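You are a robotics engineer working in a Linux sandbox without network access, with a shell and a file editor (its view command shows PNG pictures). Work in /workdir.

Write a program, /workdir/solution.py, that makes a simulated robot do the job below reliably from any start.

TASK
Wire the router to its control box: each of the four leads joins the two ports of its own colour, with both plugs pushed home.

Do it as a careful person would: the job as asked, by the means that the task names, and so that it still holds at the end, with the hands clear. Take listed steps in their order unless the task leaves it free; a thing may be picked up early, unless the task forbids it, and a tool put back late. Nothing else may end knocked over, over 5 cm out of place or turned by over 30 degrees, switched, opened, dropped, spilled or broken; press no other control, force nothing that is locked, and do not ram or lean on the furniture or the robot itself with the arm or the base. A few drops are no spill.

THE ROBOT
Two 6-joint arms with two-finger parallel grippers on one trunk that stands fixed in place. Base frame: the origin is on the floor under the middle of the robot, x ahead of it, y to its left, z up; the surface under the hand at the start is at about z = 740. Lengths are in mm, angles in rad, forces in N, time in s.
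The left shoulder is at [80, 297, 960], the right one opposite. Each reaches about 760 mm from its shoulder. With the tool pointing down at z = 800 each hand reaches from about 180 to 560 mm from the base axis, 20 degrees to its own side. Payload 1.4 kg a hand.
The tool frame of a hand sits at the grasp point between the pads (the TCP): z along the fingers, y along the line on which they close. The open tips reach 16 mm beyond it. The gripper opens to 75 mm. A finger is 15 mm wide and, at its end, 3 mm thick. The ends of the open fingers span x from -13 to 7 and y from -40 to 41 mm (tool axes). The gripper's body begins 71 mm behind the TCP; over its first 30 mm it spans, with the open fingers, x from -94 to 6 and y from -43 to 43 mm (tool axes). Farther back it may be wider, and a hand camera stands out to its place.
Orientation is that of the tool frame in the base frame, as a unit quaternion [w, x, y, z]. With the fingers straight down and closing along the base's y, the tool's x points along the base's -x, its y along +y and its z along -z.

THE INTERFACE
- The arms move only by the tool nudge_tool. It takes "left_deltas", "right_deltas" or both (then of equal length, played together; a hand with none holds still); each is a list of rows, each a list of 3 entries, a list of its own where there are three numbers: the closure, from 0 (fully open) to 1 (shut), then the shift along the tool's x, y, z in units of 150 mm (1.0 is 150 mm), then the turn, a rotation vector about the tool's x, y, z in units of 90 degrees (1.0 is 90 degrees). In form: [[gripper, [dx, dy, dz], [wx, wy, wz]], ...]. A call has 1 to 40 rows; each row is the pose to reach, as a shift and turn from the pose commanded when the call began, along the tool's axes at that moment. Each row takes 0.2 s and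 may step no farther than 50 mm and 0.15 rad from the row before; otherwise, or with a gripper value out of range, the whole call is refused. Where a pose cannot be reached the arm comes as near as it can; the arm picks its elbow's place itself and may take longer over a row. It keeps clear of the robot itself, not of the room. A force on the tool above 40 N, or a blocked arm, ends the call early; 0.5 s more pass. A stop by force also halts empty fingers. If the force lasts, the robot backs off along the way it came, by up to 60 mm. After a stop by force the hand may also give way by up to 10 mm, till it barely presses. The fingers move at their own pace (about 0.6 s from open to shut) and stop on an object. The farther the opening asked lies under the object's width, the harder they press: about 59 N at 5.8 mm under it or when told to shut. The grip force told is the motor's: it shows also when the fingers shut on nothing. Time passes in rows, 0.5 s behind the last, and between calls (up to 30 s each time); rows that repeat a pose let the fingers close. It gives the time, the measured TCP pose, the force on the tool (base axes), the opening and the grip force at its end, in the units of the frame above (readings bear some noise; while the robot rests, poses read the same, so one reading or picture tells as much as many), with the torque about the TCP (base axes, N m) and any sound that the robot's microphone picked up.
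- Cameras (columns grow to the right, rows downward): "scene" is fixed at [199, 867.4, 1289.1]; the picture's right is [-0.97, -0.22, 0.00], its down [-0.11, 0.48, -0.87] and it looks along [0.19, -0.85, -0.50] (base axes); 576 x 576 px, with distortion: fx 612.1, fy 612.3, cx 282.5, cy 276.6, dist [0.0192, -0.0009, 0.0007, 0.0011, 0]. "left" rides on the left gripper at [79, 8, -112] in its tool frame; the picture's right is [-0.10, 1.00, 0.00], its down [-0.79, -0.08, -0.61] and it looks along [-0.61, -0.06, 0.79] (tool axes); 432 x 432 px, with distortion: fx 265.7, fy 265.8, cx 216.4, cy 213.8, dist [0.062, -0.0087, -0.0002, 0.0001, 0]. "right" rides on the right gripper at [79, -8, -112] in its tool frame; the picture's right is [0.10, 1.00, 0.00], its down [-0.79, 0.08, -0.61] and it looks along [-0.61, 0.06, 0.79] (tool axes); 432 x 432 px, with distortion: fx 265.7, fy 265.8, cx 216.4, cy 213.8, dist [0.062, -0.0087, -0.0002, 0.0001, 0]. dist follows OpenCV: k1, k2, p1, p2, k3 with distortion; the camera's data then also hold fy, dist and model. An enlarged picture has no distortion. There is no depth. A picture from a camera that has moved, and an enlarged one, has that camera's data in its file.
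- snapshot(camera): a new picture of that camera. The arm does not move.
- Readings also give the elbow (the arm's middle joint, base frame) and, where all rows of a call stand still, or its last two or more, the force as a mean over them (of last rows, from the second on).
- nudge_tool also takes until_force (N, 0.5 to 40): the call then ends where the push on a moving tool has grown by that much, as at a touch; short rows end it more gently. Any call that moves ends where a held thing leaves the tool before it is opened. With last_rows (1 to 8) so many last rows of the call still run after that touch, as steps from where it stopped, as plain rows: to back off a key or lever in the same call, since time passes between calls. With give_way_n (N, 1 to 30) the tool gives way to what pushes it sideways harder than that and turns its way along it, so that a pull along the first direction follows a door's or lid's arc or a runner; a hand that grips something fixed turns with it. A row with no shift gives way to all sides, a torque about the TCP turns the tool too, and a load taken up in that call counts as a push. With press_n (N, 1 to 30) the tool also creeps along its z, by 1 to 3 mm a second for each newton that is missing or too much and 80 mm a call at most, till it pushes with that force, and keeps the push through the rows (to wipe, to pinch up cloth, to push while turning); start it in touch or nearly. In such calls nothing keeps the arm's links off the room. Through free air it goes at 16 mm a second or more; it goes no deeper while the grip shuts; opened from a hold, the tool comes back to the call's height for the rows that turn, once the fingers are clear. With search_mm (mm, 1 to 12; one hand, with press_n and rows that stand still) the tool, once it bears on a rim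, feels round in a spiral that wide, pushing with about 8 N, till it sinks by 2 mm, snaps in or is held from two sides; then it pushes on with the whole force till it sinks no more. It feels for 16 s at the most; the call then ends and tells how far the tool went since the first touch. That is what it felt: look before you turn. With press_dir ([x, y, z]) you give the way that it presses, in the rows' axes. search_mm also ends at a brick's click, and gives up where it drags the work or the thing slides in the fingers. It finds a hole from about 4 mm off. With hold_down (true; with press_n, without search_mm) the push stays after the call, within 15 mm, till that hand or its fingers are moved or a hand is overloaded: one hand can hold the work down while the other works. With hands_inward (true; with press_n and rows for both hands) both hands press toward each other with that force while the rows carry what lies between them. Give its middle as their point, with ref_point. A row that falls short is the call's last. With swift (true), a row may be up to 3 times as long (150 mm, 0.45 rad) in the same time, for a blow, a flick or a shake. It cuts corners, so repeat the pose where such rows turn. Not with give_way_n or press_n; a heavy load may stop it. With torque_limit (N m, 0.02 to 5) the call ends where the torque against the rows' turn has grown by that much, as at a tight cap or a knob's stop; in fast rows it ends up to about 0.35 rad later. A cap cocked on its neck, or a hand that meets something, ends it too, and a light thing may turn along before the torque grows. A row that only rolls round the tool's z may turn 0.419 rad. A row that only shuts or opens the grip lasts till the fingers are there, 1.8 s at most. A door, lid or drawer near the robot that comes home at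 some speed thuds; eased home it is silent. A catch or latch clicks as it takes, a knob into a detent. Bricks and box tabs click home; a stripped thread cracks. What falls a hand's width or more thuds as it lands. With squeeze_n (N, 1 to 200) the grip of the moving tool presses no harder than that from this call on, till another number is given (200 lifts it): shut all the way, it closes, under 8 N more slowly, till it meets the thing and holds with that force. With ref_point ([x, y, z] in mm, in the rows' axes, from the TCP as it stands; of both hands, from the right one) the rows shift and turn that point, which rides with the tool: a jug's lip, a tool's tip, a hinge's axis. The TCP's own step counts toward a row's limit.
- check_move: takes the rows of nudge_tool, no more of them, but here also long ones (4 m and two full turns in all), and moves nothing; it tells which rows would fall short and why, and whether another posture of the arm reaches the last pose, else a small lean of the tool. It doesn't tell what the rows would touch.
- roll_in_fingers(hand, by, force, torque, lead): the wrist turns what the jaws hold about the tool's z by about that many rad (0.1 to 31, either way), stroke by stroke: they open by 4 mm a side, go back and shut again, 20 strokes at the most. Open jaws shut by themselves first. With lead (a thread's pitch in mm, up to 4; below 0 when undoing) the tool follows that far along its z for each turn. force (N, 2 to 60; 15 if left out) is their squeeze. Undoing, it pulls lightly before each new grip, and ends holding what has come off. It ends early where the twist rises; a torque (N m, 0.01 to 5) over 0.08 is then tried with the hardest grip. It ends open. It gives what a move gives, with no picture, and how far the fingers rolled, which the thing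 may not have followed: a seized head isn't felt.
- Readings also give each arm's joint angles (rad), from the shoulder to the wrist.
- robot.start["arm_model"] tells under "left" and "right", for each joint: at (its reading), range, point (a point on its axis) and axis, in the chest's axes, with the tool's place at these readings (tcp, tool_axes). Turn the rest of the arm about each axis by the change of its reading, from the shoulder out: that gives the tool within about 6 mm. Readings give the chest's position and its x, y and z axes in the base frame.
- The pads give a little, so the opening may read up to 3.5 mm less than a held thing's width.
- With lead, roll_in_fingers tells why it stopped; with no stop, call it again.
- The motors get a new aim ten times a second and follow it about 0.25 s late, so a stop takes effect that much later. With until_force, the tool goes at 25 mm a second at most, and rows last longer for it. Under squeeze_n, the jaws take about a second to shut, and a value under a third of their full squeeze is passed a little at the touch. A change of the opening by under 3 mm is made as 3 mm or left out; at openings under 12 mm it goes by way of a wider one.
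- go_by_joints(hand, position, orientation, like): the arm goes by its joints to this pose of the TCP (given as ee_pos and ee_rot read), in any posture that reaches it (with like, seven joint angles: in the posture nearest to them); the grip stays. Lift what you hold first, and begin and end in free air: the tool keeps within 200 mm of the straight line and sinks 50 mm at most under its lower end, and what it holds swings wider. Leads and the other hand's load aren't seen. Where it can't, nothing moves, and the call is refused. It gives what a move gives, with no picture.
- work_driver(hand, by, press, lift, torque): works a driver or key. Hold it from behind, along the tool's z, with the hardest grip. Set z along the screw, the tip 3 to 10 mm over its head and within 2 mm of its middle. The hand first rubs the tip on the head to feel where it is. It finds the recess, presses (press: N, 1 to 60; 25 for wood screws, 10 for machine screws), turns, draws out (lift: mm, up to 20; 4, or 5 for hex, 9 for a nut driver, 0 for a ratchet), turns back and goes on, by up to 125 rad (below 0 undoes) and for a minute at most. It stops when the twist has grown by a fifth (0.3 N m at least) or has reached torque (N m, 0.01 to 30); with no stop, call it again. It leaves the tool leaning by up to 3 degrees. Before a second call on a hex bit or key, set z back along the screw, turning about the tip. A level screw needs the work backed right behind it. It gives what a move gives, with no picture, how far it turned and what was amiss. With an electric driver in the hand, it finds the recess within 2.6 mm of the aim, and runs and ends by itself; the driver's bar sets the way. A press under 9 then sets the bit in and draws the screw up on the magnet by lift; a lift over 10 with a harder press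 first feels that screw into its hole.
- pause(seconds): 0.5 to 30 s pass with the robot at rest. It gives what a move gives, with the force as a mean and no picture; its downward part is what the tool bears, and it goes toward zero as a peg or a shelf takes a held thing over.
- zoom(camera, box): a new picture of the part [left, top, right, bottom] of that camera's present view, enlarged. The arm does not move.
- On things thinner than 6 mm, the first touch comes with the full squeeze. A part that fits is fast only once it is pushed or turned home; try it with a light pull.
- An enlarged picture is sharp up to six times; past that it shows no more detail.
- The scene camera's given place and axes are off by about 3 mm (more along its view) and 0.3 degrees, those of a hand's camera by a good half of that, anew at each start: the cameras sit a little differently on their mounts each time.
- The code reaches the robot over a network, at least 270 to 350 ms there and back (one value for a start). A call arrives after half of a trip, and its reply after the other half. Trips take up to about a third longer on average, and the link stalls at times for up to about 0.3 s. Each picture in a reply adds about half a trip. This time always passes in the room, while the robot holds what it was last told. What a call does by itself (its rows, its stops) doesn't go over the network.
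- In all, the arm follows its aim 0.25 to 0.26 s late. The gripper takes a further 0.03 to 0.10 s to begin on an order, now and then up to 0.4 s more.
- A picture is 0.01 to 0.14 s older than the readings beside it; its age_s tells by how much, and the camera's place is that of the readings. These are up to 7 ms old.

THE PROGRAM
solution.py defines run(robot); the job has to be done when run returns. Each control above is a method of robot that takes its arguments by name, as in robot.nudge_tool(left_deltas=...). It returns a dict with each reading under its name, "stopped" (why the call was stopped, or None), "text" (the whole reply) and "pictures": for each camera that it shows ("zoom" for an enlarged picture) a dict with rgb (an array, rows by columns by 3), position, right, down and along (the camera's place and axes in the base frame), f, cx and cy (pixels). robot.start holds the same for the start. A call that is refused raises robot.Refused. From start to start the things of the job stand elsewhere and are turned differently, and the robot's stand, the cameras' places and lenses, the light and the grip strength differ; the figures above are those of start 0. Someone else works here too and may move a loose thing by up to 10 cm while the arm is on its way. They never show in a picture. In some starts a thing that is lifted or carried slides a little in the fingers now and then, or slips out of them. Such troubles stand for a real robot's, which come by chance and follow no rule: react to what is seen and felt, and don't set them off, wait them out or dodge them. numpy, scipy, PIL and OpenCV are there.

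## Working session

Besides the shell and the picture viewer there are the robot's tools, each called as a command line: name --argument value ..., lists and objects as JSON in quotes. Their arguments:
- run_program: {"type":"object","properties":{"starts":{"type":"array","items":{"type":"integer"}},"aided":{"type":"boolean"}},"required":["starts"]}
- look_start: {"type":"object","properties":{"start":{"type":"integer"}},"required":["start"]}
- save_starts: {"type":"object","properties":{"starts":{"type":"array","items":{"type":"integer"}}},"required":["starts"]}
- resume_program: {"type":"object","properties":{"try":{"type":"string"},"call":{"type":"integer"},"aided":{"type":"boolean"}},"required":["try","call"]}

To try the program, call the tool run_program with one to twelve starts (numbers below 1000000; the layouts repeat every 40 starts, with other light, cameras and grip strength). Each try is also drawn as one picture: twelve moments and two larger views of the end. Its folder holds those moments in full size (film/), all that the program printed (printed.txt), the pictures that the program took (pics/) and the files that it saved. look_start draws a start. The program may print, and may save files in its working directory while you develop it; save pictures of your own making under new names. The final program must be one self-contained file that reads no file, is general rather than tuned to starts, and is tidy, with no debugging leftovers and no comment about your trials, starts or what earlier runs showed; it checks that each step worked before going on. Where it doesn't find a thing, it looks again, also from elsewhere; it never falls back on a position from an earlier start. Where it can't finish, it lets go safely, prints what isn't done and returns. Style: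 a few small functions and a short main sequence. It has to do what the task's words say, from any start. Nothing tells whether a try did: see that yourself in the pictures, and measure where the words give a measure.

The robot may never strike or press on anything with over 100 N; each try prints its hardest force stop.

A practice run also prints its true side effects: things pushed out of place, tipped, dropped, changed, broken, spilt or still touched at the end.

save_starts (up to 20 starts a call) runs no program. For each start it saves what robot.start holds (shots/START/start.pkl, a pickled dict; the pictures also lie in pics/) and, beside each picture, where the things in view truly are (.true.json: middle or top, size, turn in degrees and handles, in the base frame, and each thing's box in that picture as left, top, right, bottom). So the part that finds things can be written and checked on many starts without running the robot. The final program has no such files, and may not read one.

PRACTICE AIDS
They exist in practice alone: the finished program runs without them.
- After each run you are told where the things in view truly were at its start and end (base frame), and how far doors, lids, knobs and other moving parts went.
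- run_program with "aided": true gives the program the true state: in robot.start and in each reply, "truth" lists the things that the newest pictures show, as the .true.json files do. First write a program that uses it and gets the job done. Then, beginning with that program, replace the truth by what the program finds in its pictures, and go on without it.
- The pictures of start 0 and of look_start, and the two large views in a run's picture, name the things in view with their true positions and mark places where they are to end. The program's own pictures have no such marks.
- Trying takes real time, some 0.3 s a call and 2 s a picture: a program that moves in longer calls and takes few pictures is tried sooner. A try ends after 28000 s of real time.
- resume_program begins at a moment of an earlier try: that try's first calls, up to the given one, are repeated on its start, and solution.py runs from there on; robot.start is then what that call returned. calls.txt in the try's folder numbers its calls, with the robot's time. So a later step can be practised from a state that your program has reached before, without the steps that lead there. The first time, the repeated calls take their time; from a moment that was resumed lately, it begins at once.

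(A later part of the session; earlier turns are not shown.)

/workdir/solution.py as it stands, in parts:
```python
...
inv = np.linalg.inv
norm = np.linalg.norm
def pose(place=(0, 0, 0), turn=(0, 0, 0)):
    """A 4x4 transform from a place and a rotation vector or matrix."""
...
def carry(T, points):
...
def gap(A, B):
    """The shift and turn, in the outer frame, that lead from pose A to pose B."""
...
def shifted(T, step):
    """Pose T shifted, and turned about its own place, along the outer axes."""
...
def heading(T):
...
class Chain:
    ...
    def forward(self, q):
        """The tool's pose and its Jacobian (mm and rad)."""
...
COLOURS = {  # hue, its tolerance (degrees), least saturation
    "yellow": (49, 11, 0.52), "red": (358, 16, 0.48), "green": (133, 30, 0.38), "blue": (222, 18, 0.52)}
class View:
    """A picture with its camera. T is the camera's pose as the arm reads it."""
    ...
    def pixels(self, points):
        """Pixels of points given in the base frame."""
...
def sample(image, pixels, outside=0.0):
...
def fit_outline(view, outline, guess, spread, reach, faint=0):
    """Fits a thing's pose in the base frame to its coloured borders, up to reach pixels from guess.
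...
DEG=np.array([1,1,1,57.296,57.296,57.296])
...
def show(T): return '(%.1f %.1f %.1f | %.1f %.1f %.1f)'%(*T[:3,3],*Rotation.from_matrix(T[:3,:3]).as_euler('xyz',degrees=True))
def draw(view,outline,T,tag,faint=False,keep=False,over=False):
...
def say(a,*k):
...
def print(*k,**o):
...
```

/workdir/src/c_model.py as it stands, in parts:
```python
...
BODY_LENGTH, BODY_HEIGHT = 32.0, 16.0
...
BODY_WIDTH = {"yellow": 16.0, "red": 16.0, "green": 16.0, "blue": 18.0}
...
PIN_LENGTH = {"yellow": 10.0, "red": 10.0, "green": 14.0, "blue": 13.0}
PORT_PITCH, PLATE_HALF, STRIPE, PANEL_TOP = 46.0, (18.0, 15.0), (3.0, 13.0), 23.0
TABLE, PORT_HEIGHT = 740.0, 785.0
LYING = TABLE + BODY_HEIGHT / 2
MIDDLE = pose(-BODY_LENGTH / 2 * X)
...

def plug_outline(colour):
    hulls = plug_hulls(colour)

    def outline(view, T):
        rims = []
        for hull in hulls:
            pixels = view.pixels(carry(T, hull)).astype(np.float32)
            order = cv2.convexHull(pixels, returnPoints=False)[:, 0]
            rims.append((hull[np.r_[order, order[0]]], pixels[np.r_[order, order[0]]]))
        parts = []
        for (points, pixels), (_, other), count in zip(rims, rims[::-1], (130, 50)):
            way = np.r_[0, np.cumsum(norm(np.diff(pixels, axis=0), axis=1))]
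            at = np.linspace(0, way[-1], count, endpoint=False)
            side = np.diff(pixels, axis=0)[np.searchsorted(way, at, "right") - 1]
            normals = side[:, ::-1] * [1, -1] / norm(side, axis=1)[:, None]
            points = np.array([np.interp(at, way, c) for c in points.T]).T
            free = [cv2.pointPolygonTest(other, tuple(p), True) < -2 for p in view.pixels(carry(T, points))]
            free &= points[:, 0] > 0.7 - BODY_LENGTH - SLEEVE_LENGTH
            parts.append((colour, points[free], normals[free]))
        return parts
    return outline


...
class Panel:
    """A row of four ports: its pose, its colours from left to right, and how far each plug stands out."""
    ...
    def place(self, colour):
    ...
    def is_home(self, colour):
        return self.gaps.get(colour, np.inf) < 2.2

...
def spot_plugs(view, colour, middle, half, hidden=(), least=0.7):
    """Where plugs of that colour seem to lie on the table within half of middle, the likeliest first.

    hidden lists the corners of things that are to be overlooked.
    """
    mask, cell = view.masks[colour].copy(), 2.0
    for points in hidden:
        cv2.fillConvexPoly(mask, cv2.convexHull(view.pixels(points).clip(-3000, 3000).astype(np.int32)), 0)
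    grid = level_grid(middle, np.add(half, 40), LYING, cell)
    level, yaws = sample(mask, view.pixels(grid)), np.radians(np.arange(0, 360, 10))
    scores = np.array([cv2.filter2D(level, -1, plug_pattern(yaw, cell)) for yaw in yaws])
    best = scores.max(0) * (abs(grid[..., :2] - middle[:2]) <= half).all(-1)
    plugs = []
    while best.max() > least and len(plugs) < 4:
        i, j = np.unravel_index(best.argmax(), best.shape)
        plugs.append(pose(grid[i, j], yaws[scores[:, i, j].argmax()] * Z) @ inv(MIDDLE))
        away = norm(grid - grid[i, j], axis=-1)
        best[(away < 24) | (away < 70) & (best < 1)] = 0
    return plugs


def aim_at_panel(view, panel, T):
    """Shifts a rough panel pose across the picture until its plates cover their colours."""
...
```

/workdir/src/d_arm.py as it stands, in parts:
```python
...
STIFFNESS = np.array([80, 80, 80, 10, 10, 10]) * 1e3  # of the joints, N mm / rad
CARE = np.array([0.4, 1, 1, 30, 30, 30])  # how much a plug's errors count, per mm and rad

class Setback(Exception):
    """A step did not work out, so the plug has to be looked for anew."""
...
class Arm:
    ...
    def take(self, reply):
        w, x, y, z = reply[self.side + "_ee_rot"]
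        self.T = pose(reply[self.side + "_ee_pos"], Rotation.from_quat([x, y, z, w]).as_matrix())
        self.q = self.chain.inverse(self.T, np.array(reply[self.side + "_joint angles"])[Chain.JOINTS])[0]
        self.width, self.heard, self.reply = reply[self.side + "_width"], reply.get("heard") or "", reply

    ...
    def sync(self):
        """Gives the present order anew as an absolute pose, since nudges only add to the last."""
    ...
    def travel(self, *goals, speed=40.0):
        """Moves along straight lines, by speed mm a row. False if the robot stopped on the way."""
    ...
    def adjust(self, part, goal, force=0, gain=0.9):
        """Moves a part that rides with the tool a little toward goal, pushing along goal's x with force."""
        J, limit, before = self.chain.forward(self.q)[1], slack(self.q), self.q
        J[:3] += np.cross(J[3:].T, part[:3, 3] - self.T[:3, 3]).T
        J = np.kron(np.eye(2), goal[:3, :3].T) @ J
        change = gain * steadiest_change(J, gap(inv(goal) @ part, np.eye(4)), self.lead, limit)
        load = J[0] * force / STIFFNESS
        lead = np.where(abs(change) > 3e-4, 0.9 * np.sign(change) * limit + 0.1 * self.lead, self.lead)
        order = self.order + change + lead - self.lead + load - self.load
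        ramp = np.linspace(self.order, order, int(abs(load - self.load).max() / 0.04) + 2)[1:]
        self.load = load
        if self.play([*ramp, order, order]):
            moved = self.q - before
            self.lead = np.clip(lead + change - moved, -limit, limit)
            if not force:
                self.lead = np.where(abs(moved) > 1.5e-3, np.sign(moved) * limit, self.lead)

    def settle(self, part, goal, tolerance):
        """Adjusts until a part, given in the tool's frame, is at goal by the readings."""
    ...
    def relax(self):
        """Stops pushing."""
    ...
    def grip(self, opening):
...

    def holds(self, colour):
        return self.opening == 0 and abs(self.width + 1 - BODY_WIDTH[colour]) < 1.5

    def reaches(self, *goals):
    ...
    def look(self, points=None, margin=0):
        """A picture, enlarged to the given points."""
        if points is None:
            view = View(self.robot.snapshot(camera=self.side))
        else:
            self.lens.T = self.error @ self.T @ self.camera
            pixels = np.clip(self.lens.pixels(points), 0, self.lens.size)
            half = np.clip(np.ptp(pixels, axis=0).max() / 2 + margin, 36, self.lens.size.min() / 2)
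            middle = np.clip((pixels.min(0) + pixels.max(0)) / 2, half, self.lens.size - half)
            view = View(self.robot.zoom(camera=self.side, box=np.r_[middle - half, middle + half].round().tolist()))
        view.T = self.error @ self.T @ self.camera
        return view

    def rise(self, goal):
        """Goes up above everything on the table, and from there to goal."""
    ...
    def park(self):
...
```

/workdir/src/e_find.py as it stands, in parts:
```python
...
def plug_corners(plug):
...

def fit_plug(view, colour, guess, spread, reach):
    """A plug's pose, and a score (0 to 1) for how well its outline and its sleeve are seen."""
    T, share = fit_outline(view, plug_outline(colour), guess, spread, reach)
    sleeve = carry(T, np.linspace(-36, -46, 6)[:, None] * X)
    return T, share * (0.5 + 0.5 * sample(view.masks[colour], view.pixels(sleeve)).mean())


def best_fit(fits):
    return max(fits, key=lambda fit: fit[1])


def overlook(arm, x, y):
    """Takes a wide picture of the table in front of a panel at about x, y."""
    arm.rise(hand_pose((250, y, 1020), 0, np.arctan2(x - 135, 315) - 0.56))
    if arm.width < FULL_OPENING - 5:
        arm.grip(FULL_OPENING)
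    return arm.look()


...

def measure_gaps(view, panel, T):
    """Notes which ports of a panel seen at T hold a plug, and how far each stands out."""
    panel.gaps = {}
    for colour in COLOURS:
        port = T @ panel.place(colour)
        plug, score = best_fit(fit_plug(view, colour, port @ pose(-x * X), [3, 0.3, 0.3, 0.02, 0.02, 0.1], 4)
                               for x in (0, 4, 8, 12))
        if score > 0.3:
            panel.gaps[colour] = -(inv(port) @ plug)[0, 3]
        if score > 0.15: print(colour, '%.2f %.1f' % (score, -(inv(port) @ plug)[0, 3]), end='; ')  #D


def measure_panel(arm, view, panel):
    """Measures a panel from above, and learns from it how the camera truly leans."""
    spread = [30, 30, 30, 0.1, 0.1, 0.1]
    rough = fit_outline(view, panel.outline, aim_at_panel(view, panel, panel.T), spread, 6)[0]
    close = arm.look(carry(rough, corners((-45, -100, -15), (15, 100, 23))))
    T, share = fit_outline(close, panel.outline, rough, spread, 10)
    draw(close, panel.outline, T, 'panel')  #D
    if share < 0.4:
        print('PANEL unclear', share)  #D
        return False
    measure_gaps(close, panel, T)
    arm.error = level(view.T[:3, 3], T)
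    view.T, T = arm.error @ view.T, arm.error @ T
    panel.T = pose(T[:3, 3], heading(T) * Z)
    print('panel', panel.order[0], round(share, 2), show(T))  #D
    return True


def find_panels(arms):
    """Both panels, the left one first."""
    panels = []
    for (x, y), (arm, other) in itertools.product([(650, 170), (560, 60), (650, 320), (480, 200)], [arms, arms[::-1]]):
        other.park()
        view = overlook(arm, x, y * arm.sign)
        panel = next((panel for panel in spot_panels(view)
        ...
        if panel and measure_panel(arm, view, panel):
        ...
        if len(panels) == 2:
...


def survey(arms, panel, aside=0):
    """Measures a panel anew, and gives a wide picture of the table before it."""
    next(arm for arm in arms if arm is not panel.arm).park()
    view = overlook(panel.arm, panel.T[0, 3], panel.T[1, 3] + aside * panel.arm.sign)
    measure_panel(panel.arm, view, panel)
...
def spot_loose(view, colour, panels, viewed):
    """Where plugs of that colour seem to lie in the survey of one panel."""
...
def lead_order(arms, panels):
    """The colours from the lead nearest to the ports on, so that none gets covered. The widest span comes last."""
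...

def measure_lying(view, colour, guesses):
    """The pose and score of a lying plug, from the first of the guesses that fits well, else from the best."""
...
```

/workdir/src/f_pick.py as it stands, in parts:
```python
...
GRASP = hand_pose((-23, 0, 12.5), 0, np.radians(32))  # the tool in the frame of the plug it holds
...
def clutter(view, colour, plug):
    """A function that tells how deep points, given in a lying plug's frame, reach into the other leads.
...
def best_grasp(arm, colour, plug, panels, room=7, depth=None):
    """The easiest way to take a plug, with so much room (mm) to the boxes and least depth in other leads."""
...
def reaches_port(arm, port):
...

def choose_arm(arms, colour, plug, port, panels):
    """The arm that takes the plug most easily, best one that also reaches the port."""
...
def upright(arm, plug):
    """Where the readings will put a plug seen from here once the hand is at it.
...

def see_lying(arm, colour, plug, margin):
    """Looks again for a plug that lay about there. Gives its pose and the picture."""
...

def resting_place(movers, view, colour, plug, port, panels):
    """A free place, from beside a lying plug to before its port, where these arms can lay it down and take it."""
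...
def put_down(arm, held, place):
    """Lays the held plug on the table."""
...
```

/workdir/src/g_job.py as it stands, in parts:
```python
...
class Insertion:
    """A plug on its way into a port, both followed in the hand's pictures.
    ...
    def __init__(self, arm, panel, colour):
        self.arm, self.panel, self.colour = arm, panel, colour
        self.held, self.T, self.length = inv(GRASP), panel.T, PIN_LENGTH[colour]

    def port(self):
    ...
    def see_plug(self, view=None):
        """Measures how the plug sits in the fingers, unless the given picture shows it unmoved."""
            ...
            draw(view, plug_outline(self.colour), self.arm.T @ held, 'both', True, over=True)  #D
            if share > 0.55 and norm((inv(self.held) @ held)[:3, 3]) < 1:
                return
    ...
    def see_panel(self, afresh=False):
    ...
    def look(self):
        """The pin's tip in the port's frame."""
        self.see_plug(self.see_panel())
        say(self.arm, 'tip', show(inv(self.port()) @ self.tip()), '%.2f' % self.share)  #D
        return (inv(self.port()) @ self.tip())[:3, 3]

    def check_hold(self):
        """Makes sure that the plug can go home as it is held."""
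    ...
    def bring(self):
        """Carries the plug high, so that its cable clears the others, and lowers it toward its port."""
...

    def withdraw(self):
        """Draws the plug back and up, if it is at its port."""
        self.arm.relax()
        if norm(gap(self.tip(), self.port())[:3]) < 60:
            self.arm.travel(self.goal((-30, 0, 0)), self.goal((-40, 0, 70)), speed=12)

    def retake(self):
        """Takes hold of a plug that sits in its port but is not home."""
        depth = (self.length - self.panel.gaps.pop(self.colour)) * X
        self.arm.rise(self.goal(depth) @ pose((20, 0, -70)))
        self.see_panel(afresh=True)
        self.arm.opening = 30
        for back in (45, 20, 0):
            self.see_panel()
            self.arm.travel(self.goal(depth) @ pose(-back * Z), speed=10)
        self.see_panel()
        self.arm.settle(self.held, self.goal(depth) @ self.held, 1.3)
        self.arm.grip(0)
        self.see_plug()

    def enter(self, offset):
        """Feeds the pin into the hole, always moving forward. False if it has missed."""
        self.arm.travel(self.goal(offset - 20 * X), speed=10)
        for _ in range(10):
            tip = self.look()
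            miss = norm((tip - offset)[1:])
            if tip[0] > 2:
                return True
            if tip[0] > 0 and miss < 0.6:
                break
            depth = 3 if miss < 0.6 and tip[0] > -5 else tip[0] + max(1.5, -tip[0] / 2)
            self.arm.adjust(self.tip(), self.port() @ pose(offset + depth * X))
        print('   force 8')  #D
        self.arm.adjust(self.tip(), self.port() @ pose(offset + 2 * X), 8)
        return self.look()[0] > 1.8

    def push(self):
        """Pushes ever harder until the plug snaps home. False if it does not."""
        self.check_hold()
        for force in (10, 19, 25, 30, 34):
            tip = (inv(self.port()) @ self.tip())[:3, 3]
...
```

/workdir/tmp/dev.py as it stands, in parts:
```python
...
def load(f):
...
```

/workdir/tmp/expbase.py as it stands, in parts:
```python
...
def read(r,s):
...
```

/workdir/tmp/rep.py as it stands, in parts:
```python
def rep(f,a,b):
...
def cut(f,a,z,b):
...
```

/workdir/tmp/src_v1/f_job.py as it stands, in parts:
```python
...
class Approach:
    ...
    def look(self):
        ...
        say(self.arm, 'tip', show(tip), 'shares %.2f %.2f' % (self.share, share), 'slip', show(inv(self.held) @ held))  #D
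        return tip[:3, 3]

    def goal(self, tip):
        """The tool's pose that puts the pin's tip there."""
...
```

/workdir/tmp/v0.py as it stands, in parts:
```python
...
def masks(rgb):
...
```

View /workdir/tmp/t.png

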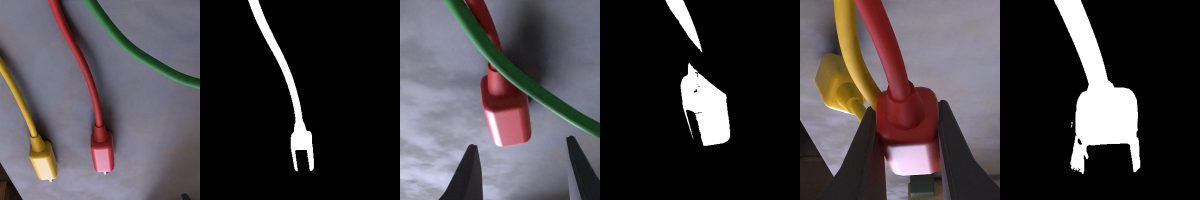

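```bash
cd /workdir && cp -r src tmp/src_v3 && cat > tmp/ed.py <<'EOF'
exec(open('/workdir/tmp/rep.py').read())
rep('c_model.py','np.inf) < 2.2','np.inf) < HOME_GAP')
rep('c_model.py','TABLE, PORT_HEIGHT = 740.0, 785.0','TABLE, PORT_HEIGHT, HOME_GAP = 740.0, 785.0, 1.3')
rep('c_model.py','''    level, yaws = sample(mask, view.pixels(grid)), np.radians(np.arange(0, 360, 10))
''','''    disc, yaws = cv2.getStructuringElement(cv2.MORPH_ELLIPSE, (7, 7)), np.radians(np.arange(0, 360, 10))
    level = cv2.morphologyEx(sample(mask, view.pixels(grid)), cv2.MORPH_CLOSE, disc)  # fills in glare
''')
rep('d_arm.py','''CARE = np''','''FLEX = 1e-3  # how far the hand tips up per newton of push, rad
CARE = np''')
rep('d_arm.py','''load = J[0] * force / STIFFNESS''','''load = force * (J[0] / STIFFNESS + np.linalg.lstsq(J, np.r_[0, 0, 0, FLEX * Y], rcond=1e-4)[0])''')
rep('d_arm.py','''int(abs(load - self.load).max() / 0.04) + 2)[1:]''','''min(int(abs(load - self.load).max() / 0.04), 11) + 2)[1:]''')
rep('d_arm.py','''        self.width, self.heard, self.reply = reply[self.side + "_width"], reply.get("heard") or "", reply''','''        self.width, self.heard, self.reply = reply[self.side + "_width"], reply.get("heard") or "", reply''')
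rep('d_arm.py','''        if points is None:
            view = View(self.robot.snapshot(camera=self.side))
''','''        if points is None:
            reply = self.robot.snapshot(camera=self.side)
''')
rep('d_arm.py','''            view = View(self.robot.zoom(camera=self.side, box=np.r_[middle - half, middle + half].round().tolist()))
''','''            reply = self.robot.zoom(camera=self.side, box=np.r_[middle - half, middle + half].round().tolist())
        if reply.get("heard"): print('HEARD in look', reply["heard"])  #D
        view = View(reply)
''')
cut('e_find.py','def fit_plug','def best_fit','''def fit_lying(view, colour, guess):
    """The pose of a plug that lies about there, and the share of its outline that is seen."""
    reach = 8 * view.f[0] / norm(guess[:3, 3] - view.T[:3, 3])
    T, share = fit_outline(view, plug_outline(colour), guess, [15, 15, 15, 0.07, 0.07, 0.3], reach)
    return T, share * (abs((T @ MIDDLE)[2, 3] - LYING) < 30)


def with_sleeve(view, colour, T, share):
    """Marks a plug's fit down, to half at most, if its sleeve does not show."""
    sleeve = carry(T, np.linspace(-36, -46, 6)[:, None] * X)
    return T, share * (0.5 + 0.5 * sample(view.masks[colour], view.pixels(sleeve)).mean())


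''')
cut('e_find.py','def measure_gaps','def measure_panel','''def measure_gaps(view, panel, T):
    """Notes which ports of a panel seen at T hold a plug, and how far each stands out."""
    panel.gaps = {}
    for colour in COLOURS:
        port, outline = T @ panel.place(colour), plug_outline(colour)
        fits = [fit_outline(view, outline, port @ pose(-x * X), [3, 0.3 + x / 10, 0.3, 0.02, 0.02 + x / 200, 0.1], 4)
                for x in (0, 3, 6, 9, 12)]
        plug, score = best_fit(with_sleeve(view, colour, *fit) for fit in fits)
        if score > 0.3:
            panel.gaps[colour] = -(inv(port) @ plug)[0, 3]
        if score > 0.15: print(colour, '%.2f %.1f' % (score, -(inv(port) @ plug)[0, 3]), end='; ')  #D


''')
cut('e_find.py','def measure_lying',None,'''def measure_lying(arm, colour, rough):
    """Takes a close look at a spotted plug, which may point either way. None if it is no plug."""
    view, flipped = arm.look(plug_corners(rough), 12), rough @ MIDDLE @ pose(turn=np.pi * Z) @ inv(MIDDLE)
    plug, score = best_fit(with_sleeve(view, colour, *fit_lying(view, colour, guess)) for guess in (rough, flipped))
    draw(view, plug_outline(colour), plug, 'plug'); print('plug', colour, round(score, 2), show(plug))  #D
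    if score < 0.42:
        return None
    eye, middle = view.T[:3, 3], (plug @ MIDDLE)[:3, 3]
    return pose(eye + (middle - eye) * (LYING - eye[2]) / (middle[2] - eye[2]), heading(plug) * Z) @ inv(MIDDLE)


def find_plug(arms, panels, panel, colour):
    """The loose plug farthest toward a panel's side (None if one sits in the port), and the picture that shows it."""
    for viewed, aside in itertools.product([panel] + [p for p in panels if p is not panel], (0, 110, -110)):
        view, found = survey(arms, viewed, aside), None
        if colour in panel.gaps:
            return None, view
        for rough in spot_loose(view, colour, panels, viewed):
            if found is None or (rough[1, 3] - found[1, 3]) * panel.arm.sign > 100:
                plug = measure_lying(viewed.arm, colour, rough)
                found = found if plug is None else plug
        if found is not None:
            return found, view
    raise Setback("no loose plug was seen")
''')
cut('f_pick.py','def see_lying','def resting_place','''def see_lying(arm, colour, plug, doubt):
    """Looks again for a plug that lay there, give or take doubt (mm). Gives its pose and the picture."""
    view = arm.look(plug_corners(plug), doubt + 10)
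    guesses = spot_plugs(view, colour, (plug @ MIDDLE)[:3, 3], (doubt, doubt), least=0.5)
    fits = [fit_lying(view, colour, guess) for guess in guesses + [plug @ pose(y * Y) for y in (0, 4, -4)]]
    seen, share = best_fit((T, share * (norm(gap(plug, T)[:3]) < doubt) * (T[:3, 0] @ plug[:3, 0] > 0.8)) for T, share in fits)
    draw(view, plug_outline(colour), seen, 'plug'); print('plug', colour, round(share, 2), show(seen))  #D
    if share < 0.4:
        raise Setback("the plug is not where it was seen")
    return seen, view


def close_in(arm, colour, plug, panels, room):
    """Brings the open fingers down around a lying plug, looking again on the way. Gives the grasp."""
    arm.rise(plug @ pose((-35, 0, 100)) @ best_grasp(arm, colour, plug, panels, room).pose)
    seen, view = see_lying(arm, colour, plug, 70)
    if norm(gap(plug, upright(arm, seen))[:2]) > 35:  # it has been moved
        plug = pose(np.r_[upright(arm, seen)[:2, 3], LYING], heading(seen) * Z)
    way = best_grasp(arm, colour, plug, panels, room, clutter(view, colour, seen))
    print('way', round(way.cost, 0), show(way.pose @ inv(GRASP)), round(way.opening), way.firm)  #D
    if way.cost == np.inf:
        raise Setback("the plug is out of reach")
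    arm.opening = way.opening
    for height in (50, 26):
        if not arm.travel(shifted(upright(arm, seen), height * Z) @ way.pose, speed=height / 2):
            raise Setback("the hand met something")
        seen = see_lying(arm, colour, seen, 18)[0]
    goal = upright(arm, seen)
    for height in (17, 9, 0):
        arm.adjust(arm.T @ inv(way.pose), shifted(goal, height * Z), gain=1)
        say(arm, 'down', height, gap(inv(goal) @ arm.T @ inv(way.pose), pose(height * Z)) * DEG)  #D
    arm.settle(inv(way.pose), goal, 1.8)
    if (arm.T @ inv(way.pose))[2, 3] > goal[2, 3] + 4.5:
        say(arm, 'blocked', gap(inv(goal) @ arm.T @ inv(way.pose), np.eye(4)) * DEG)  #D
        raise Setback("the fingers do not get down beside the plug")
    return way


def pick(arm, colour, plug, panels, room):
    """Takes a lying plug and lifts it."""
    way = close_in(arm, colour, plug, panels, room)
    arm.grip(0)
    say(arm, 'shut')  #D
    if not arm.holds(colour): arm.look(plug_corners(arm.T @ inv(GRASP)), 20)  #D
    if not arm.is_laden():
        raise Setback("the fingers did not shut on the plug")
    arm.travel(shifted(arm.T, 60 * Z), speed=15)
    if not (way.firm and arm.holds(colour)):
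        raise Setback("the plug needs a better place for a firm grasp")


def let_go(arm):
    if arm.opening == 0:
        arm.grip(max(arm.width + 11, 28))
    arm.travel(arm.T @ pose(-45 * Z), speed=12)


''')
rep('d_arm.py','''    def holds(self, colour):
        return self.opening == 0 and abs(self.width + 1 - BODY_WIDTH[colour]) < 1.5
''','''    def is_laden(self):
        return self.opening == 0 and 12 < self.width < 28

    def holds(self, colour):
        """Whether the fingers lie flat on the sides of a plug."""
        return self.is_laden() and -2.4 < self.width - BODY_WIDTH[colour] < 0.5
''')
rep('g_job.py','''        self.held, self.T, self.length = inv(GRASP), panel.T, PIN_LENGTH[colour]
''','''        self.held, self.T, self.length, self.entered = inv(GRASP), panel.T, PIN_LENGTH[colour], False
''')
rep('g_job.py','''            if share > 0.55 and norm((inv(self.held) @ held)[:3, 3]) < 1:''','''            ends = [self.length * X, -BODY_LENGTH * X]
            if share > 0.55 and abs(carry(held, ends) - carry(self.held, ends)).max() < 1:''')
rep('g_job.py','''        """The pin's tip in the port's frame."""
        self.see_plug(self.see_panel())
''','''        """The pin's tip in the port's frame. Notes whether it is in the hole."""
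        self.see_plug(self.see_panel())
        tip = (inv(self.port()) @ self.tip())[:3, 3]
        self.entered = tip[0] > 2.5 and norm(tip[1:]) < 1.4
''')
rep('g_job.py','''        return (inv(self.port()) @ self.tip())[:3, 3]

''','''        return tip

''')
cut('g_job.py','    def withdraw','def run','''    def withdraw(self):
        """Draws the plug back and up, if it is before its port."""
        if norm(gap(self.tip(), self.port())[:3]) < 60:
            self.arm.travel(self.goal((-30, 0, 0)), self.goal((-40, 0, 70)), speed=12)

    def retake(self):
        """Takes hold of a plug that sits in its port but is not home."""
        depth = (self.length - self.panel.gaps[self.colour]) * X
        self.arm.rise(self.goal(depth + (-45, 0, 110)))
        self.see_panel(afresh=True)
        self.arm.opening = 30
        for height in (50, 26):
            self.arm.travel(self.goal(depth + height * Z), speed=height / 2)
            self.see_panel()
        for height in (17, 9, 0):
            self.arm.adjust(self.tip(), self.port() @ pose(depth + height * Z), gain=1)
        self.see_panel()
        self.arm.settle(self.held, self.goal(depth) @ self.held, 1.8)
        self.arm.grip(0)
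        self.see_plug()

    def enter(self, offset):
        """Feeds the pin into the hole, always moving forward. False if it has missed."""
        self.arm.travel(self.goal(offset - 20 * X), speed=10)
        for _ in range(10):
            tip = self.look()
            miss = norm((tip - offset)[1:])
            if self.entered or tip[0] > 0 and miss < 0.6:
                break
            depth = 3 if miss < 0.6 and tip[0] > -5 else min(tip[0] + max(1.5, -tip[0] / 2), 3)
            self.arm.adjust(self.tip(), self.port() @ pose(offset + depth * X))
        for force in (8, 12):
            if not self.entered:
                print('   force', force)  #D
                self.arm.adjust(self.tip(), self.port() @ pose(offset + 3 * X), force)
                self.look()
        return self.entered

    def find_hole(self):
        """Tries the hole's middle first, then a little to each side."""
        for offset in np.array([(0, 0, 0), (0, 0, 0), (0, 0, 1.2), (0, 0, -1.2), (0, 1.2, 0), (0, -1.2, 0)]):
            if self.enter(offset):
                return
            self.arm.relax()
            self.arm.travel(self.goal(offset - 38 * X), speed=10)
            self.arm.sync()
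        raise Setback("the pin does not find the hole")

    def push(self):
        """Pushes ever harder until the plug snaps home, or is seen at home under a hard push."""
        self.check_hold()
        tip = (inv(self.port()) @ self.tip())[:3, 3]
        for force in (10, 19, 25, 30, 34):
            print('   force', force)  #D
            self.arm.adjust(self.tip(), self.port() @ pose(tip + np.clip(self.length - tip[0], 0, 4) * X), force, 0.8)
            snapped, tip = "snap" in self.arm.heard, self.look()
            if snapped and tip[0] > self.length - 3 or force >= 25 and tip[0] > self.length - 0.3:
                self.entered, self.panel.gaps[self.colour] = True, 0.0
                return
            if not self.entered and tip[0] < 4:
                break
        raise Setback("the plug does not go home")


# ---------------------------------------------------------------- the job

def reseat(arms, panel, colour):
    """Pushes home a plug that sits in its port."""
    arm = plugging_arm(arms, panel, colour, panel.arm)
    insertion = Insertion(take_turn(arms, arm), panel, colour)
    try:
        insertion.retake()
        insertion.push()
    finally:
        arm.relax()
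        let_go(arm)


def fetch_and_plug(arms, panels, panel, colour, plug, view, room):
    """Takes a lying plug and plugs it in. Failing that, lays it where it is easier to take."""
    port = panel.port(colour)
    arm = take_turn(arms, choose_arm(arms, colour, plug, port, panels))
    plugger, insertion = plugging_arm(arms, panel, colour, arm), Insertion(arm, panel, colour)
    try:
        pick(arm, colour, plug, panels, room)
        if arm is not plugger:
            raise Setback("only the other arm reaches the port")
        insertion.bring()
        insertion.find_hole()
        insertion.push()
    finally:
        arm.relax()
        if arm.is_laden() and not insertion.entered:
            insertion.withdraw()
            put_down(arm, insertion.held, resting_place({arm, plugger}, view, colour, plug, port, panels))
        let_go(arm)


def connect(arms, panels, panel, colour):
    """Tries until a port has its plug, keeping more or less room (mm) to the boxes each time."""
    for room in (7, 7, 10, 4, 13):
        print('=====', colour, panel.arm.side, room)  #D
        try:
            plug, view = find_plug(arms, panels, panel, colour)
            if plug is not None:
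                fetch_and_plug(arms, panels, panel, colour, plug, view, room)
            elif not panel.is_home(colour):
                reseat(arms, panel, colour)
            return
        except (Setback, panel.arm.robot.Refused) as reason:
            print(f"{colour} plug, {panel.arm.side} box: {reason}")


def wire(arms, panels):
    """Plugs lead after lead, then checks all ports and goes over those that are not home. Gives what is left."""
    ports = pending = list(itertools.product(lead_order(arms, panels), panels))
    for _ in range(3):
        for colour, panel in pending:
            connect(arms, panels, panel, colour)
        for panel in panels:
            survey(arms, panel)
        pending = [(colour, panel) for colour, panel in ports if not panel.is_home(colour)]
        if not pending:
            break
    return [f"{colour} plug at the {panel.arm.side} box" for colour, panel in pending]


''')
rep('f_pick.py','''def choose_arm(''','''def plugging_arm(arms, panel, colour, preferred):
    return max(arms, key=lambda arm: (reaches_port(arm, panel.port(colour)), arm is preferred))


def choose_arm(''')
rep('e_find.py','''def overlook(arm''','''def take_turn(arms, arm):
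    """Gets the other arm out of this one's way."""
    next(other for other in arms if other is not arm).park()
    return arm


def overlook(arm''')
rep('e_find.py','''    next(arm for arm in arms if arm is not panel.arm).park()
    view = overlook(panel.arm, ''','''    view = overlook(take_turn(arms, panel.arm), ''')
rep('e_find.py','''    for (x, y), (arm, other) in itertools.product([(650, 170), (560, 60), (650, 320), (480, 200)], [arms, arms[::-1]]):
        other.park()
        view = overlook(arm, x, y * arm.sign)''','''    for (x, y), arm in itertools.product([(650, 170), (560, 60), (650, 320), (480, 200)], arms):
        view = overlook(take_turn(arms, arm), x, y * arm.sign)''')
EOF
python3 tmp/ed.py; sh mk.sh; cat tmp/h3.py | head -30; python3 -m pyflakes solution.py 2>/dev/null | head
```

```text
exec(open('/workdir/tmp/dev.py').read())
exec(open('/workdir/tmp/dbg.py').read().split('def draw')[0])
ims=[]
for run in ['013_start0']+['015_start%d'%k for k in (1,2,3,4)]:
  fs=sorted(glob.glob(f'runs/{run}/pics/*_zoom.png'))
  for f,order in ((fs[-2],('blue','yellow','red','green')),(fs[-1],('red','blue','green','yellow'))):
    v=load(f);face=490 if run[-1] in '12' else 540
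    ray=v.T[:3,:3]@np.r_[(v.size/2-v.centre)/v.f,1];c=v.T[:3,3]+ray*(785-v.T[2,3])/ray[2]
    p=Panel(pose(c+12*X),order)
    T=aim_at_panel(v,p,p.T)
    for r in (24,10): T,sh=fit_outline(v,p.outline,T,[30,30,30,.1,.1,.1],r)
    p.T=T;print(run,'%.2f'%sh,end=': ')
    for c in order:
      print(c[0],end=' ')
      for sp,faint in (([3,.3,.3,.02,.02,.1],0),([3,.3,.3,.03,.05,.1],4)):
        o=[]
        for x in (0,-4,-8,-12):
            T,sh=fit_outline(v,plug_outline(c),p.port(c)@pose(x*X),sp,6,faint)
            o.append((sh,gap(np.eye(4),inv(p.port(c))@T)*DEG))
        sh,g=max(o,key=lambda k:k[0]);print('%.2f %.1f(%d,%d)'%(sh,-g[0],g[4],g[5]),end=' ')
      print('|',end=' ')
    print()
```

```bash
cd /workdir && cat > tmp/f1.py <<'EOF'
exec(open('/workdir/tmp/dev.py').read())
import re,functools
def th(f): return cv2.resize(cv2.imread(f),(24,24),interpolation=cv2.INTER_AREA).astype(float)
@functools.lru_cache(None)
def thumbs(run):
    fs=sorted(glob.glob(f'/workdir/runs/{run}/pics/*.png'));return fs,np.array([th(f) for f in fs])
def raw(run,n):
    fs,t=thumbs(run);return fs[int(abs(t-th(f'/workdir/runs/{run}/d{n:03d}.jpg')).mean((1,2,3)).argmin())]
EOF
cat > tmp/f3.py <<'EOF'
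exec(open('/workdir/tmp/f1.py').read())
import builtins
P=builtins.print;out=[]
def print(*k,**o): out.append(k)
for run in sys.argv[1:]:
  L=open(f'runs/{run}/log.txt').read();occ=[];emp=[]
  for m in re.finditer(r'\[(\d+)\] ([^\n\[]*)panel (\w+) ',L):
    v=load(raw(run,int(m[1])));order=('blue','yellow','red','green') if m[3]=='blue' else ('red','blue','green','yellow')
    ray=v.T[:3,:3]@np.r_[(v.size/2-v.centre)/v.f,1];c=v.T[:3,3]+ray*(785-v.T[2,3])/ray[2]
    p=Panel(pose(c+12*X),order);T=aim_at_panel(v,p,p.T)
    for r in (24,10): T,sh=fit_outline(v,p.outline,T,[30,30,30,.1,.1,.1],r)
    if sh<.5: continue
    out.clear();measure_gaps(v,p,T);new={k[0]:tuple(map(float,k[1].split())) for k in out}
    old={a:(float(b),float(c)) for a,b,c in re.findall(r'(\w+) ([\d.]+) (-?[\d.]+);',m[2])}
    for c in COLOURS:
        o,n=old.get(c,(0,0)),new.get(c,(0,0))
        if (o[0]>.3)!=(n[0]>.3) or o[0]>.3 and abs(o[1]-n[1])>.5: P(run,m[1],c,o,n)
        (occ if o[0]>.3 else emp).append(n)
  P(run,'occupied',len(occ),np.percentile(occ,[0,50,100],axis=0).T.ravel(),'empty',len(emp),np.sort([e[0] for e in emp])[-3:])
EOF
python3 tmp/f3.py 018_start21 018_start12 018_start9 018_start5 017_start4
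```

```text
018_start21 55 blue (0.61, 0.3) (0.61, 0.9)
018_start21 133 blue (0.19, 6.5) (0.9, 6.5)
018_start21 169 blue (0.29, 7.1) (0.91, 7.0)
018_start21 171 blue (0.24, 7.1) (0.89, 7.0)
018_start21 occupied 40 [ 0.44  0.71  0.94 -0.1   0.6   7.  ] empty 56 [0.89 0.9  0.91]
018_start12 178 red (0.59, -0.6) (0.6, 0.1)
018_start12 199 red (0.58, 0.1) (0.59, 0.8)
018_start12 199 green (0.36, -0.5) (0.38, 0.2)
018_start12 200 red (0.56, -0.4) (0.56, 0.2)
018_start12 occupied 22 [ 0.35  0.44  0.63 -0.7  -0.    1.  ] empty 34 [0 0 0]
018_start9 41 blue (0.42, 0.7) (0.44, 1.4)
018_start9 79 blue (0.51, 1.6) (0.5, 2.5)
018_start9 116 green (0.42, 0.4) (0.42, 1.0)
018_start9 134 red (0.61, -0.2) (0.63, 0.7)
018_start9 153 blue (0.62, 1.4) (0.62, 2.3)
018_start9 154 yellow (0.5, 0.8) (0.53, 1.8)
018_start9 154 red (0.57, -0.3) (0.58, 0.6)
018_start9 occupied 20 [ 0.39  0.54  0.71 -0.4   0.35  2.5 ] empty 32 [0 0 0]
018_start5 109 blue (0.75, 0.2) (0.77, 0.9)
018_start5 133 red (0.46, -0.4) (0.47, 0.2)
018_start5 142 red (0.62, -0.4) (0.63, 0.2)
018_start5 142 blue (0.68, 0.2) (0.69, 0.9)
018_start5 180 red (0.6, -0.3) (0.6, 0.3)
018_start5 180 blue (0.76, 0.0) (0.77, 0.7)
018_start5 203 red (0.47, -0.1) (0.48, 0.5)
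018_start5 204 red (0.62, -0.4) (0.64, 0.4)
018_start5 231 red (0.61, -0.4) (0.63, 0.3)
018_start5 occupied 56 [ 0.46  0.6   0.8  -0.5   0.3   0.9 ] empty 60 [0 0 0]
017_start4 67 blue (0.6, 0.2) (0.61, 1.0)
017_start4 83 blue (0.58, 0.8) (0.6, 1.6)
017_start4 105 blue (0.62, 0.6) (0.61, 2.0)
017_start4 139 blue (0.62, 0.3) (0.65, 1.2)
017_start4 156 blue (0.58, 0.8) (0.63, 1.9)
017_start4 157 red (0.6, 0.0) (0.6, 0.6)
017_start4 occupied 20 [ 0.41  0.6   0.71 -0.2   0.55  2.  ] empty 40 [0 0 0]
```

```bash
cd /workdir && cat > tmp/ed.py <<'EOF'
exec(open('/workdir/tmp/rep.py').read())
cut('e_find.py','        port, outline = T @ panel.place(colour), plug_outline(colour)','        if score > 0.3:','''        port, fits = T @ panel.place(colour), []
        for out, play in ((0, 0), (4, 0), (4, 1), (8, 1), (12, 1)):  # a plug that stands out may droop
            spread = [3, 0.3 + 0.6 * play, 0.3, 0.02, 0.02 + 0.03 * play, 0.1]
            plug, share = fit_outline(view, plug_outline(colour), port @ pose(-out * X), spread, 4)
            fits.append(with_sleeve(view, colour, plug, share - 0.08 * play))
        plug, score = best_fit(fits)
''')
rep('e_find.py','if score > 0.3:','if score > 0.27:')
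rep('c_model.py','def plug_outline(colour):','@functools.lru_cache(None)\ndef plug_outline(colour):')
EOF
python3 tmp/ed.py; sh mk.sh; python3 tmp/f3.py 018_start21 018_start12 018_start9 017_start4
```

```text
018_start21 133 blue (0.19, 6.5) (0.82, 6.4)
018_start21 169 blue (0.29, 7.1) (0.83, 6.9)
018_start21 171 blue (0.24, 7.1) (0.81, 7.0)
018_start21 occupied 40 [ 0.43  0.71  0.86 -0.1   0.4   6.9 ] empty 56 [0.81 0.82 0.83]
018_start12 occupied 22 [ 0.35  0.45  0.63 -0.7  -0.2   0.5 ] empty 34 [0 0 0]
018_start9 occupied 20 [ 0.39  0.51  0.71 -0.5   0.2   1.3 ] empty 32 [0 0 0]
017_start4 occupied 20 [ 0.41  0.58  0.71 -0.2   0.3   0.9 ] empty 40 [0 0 0]
```

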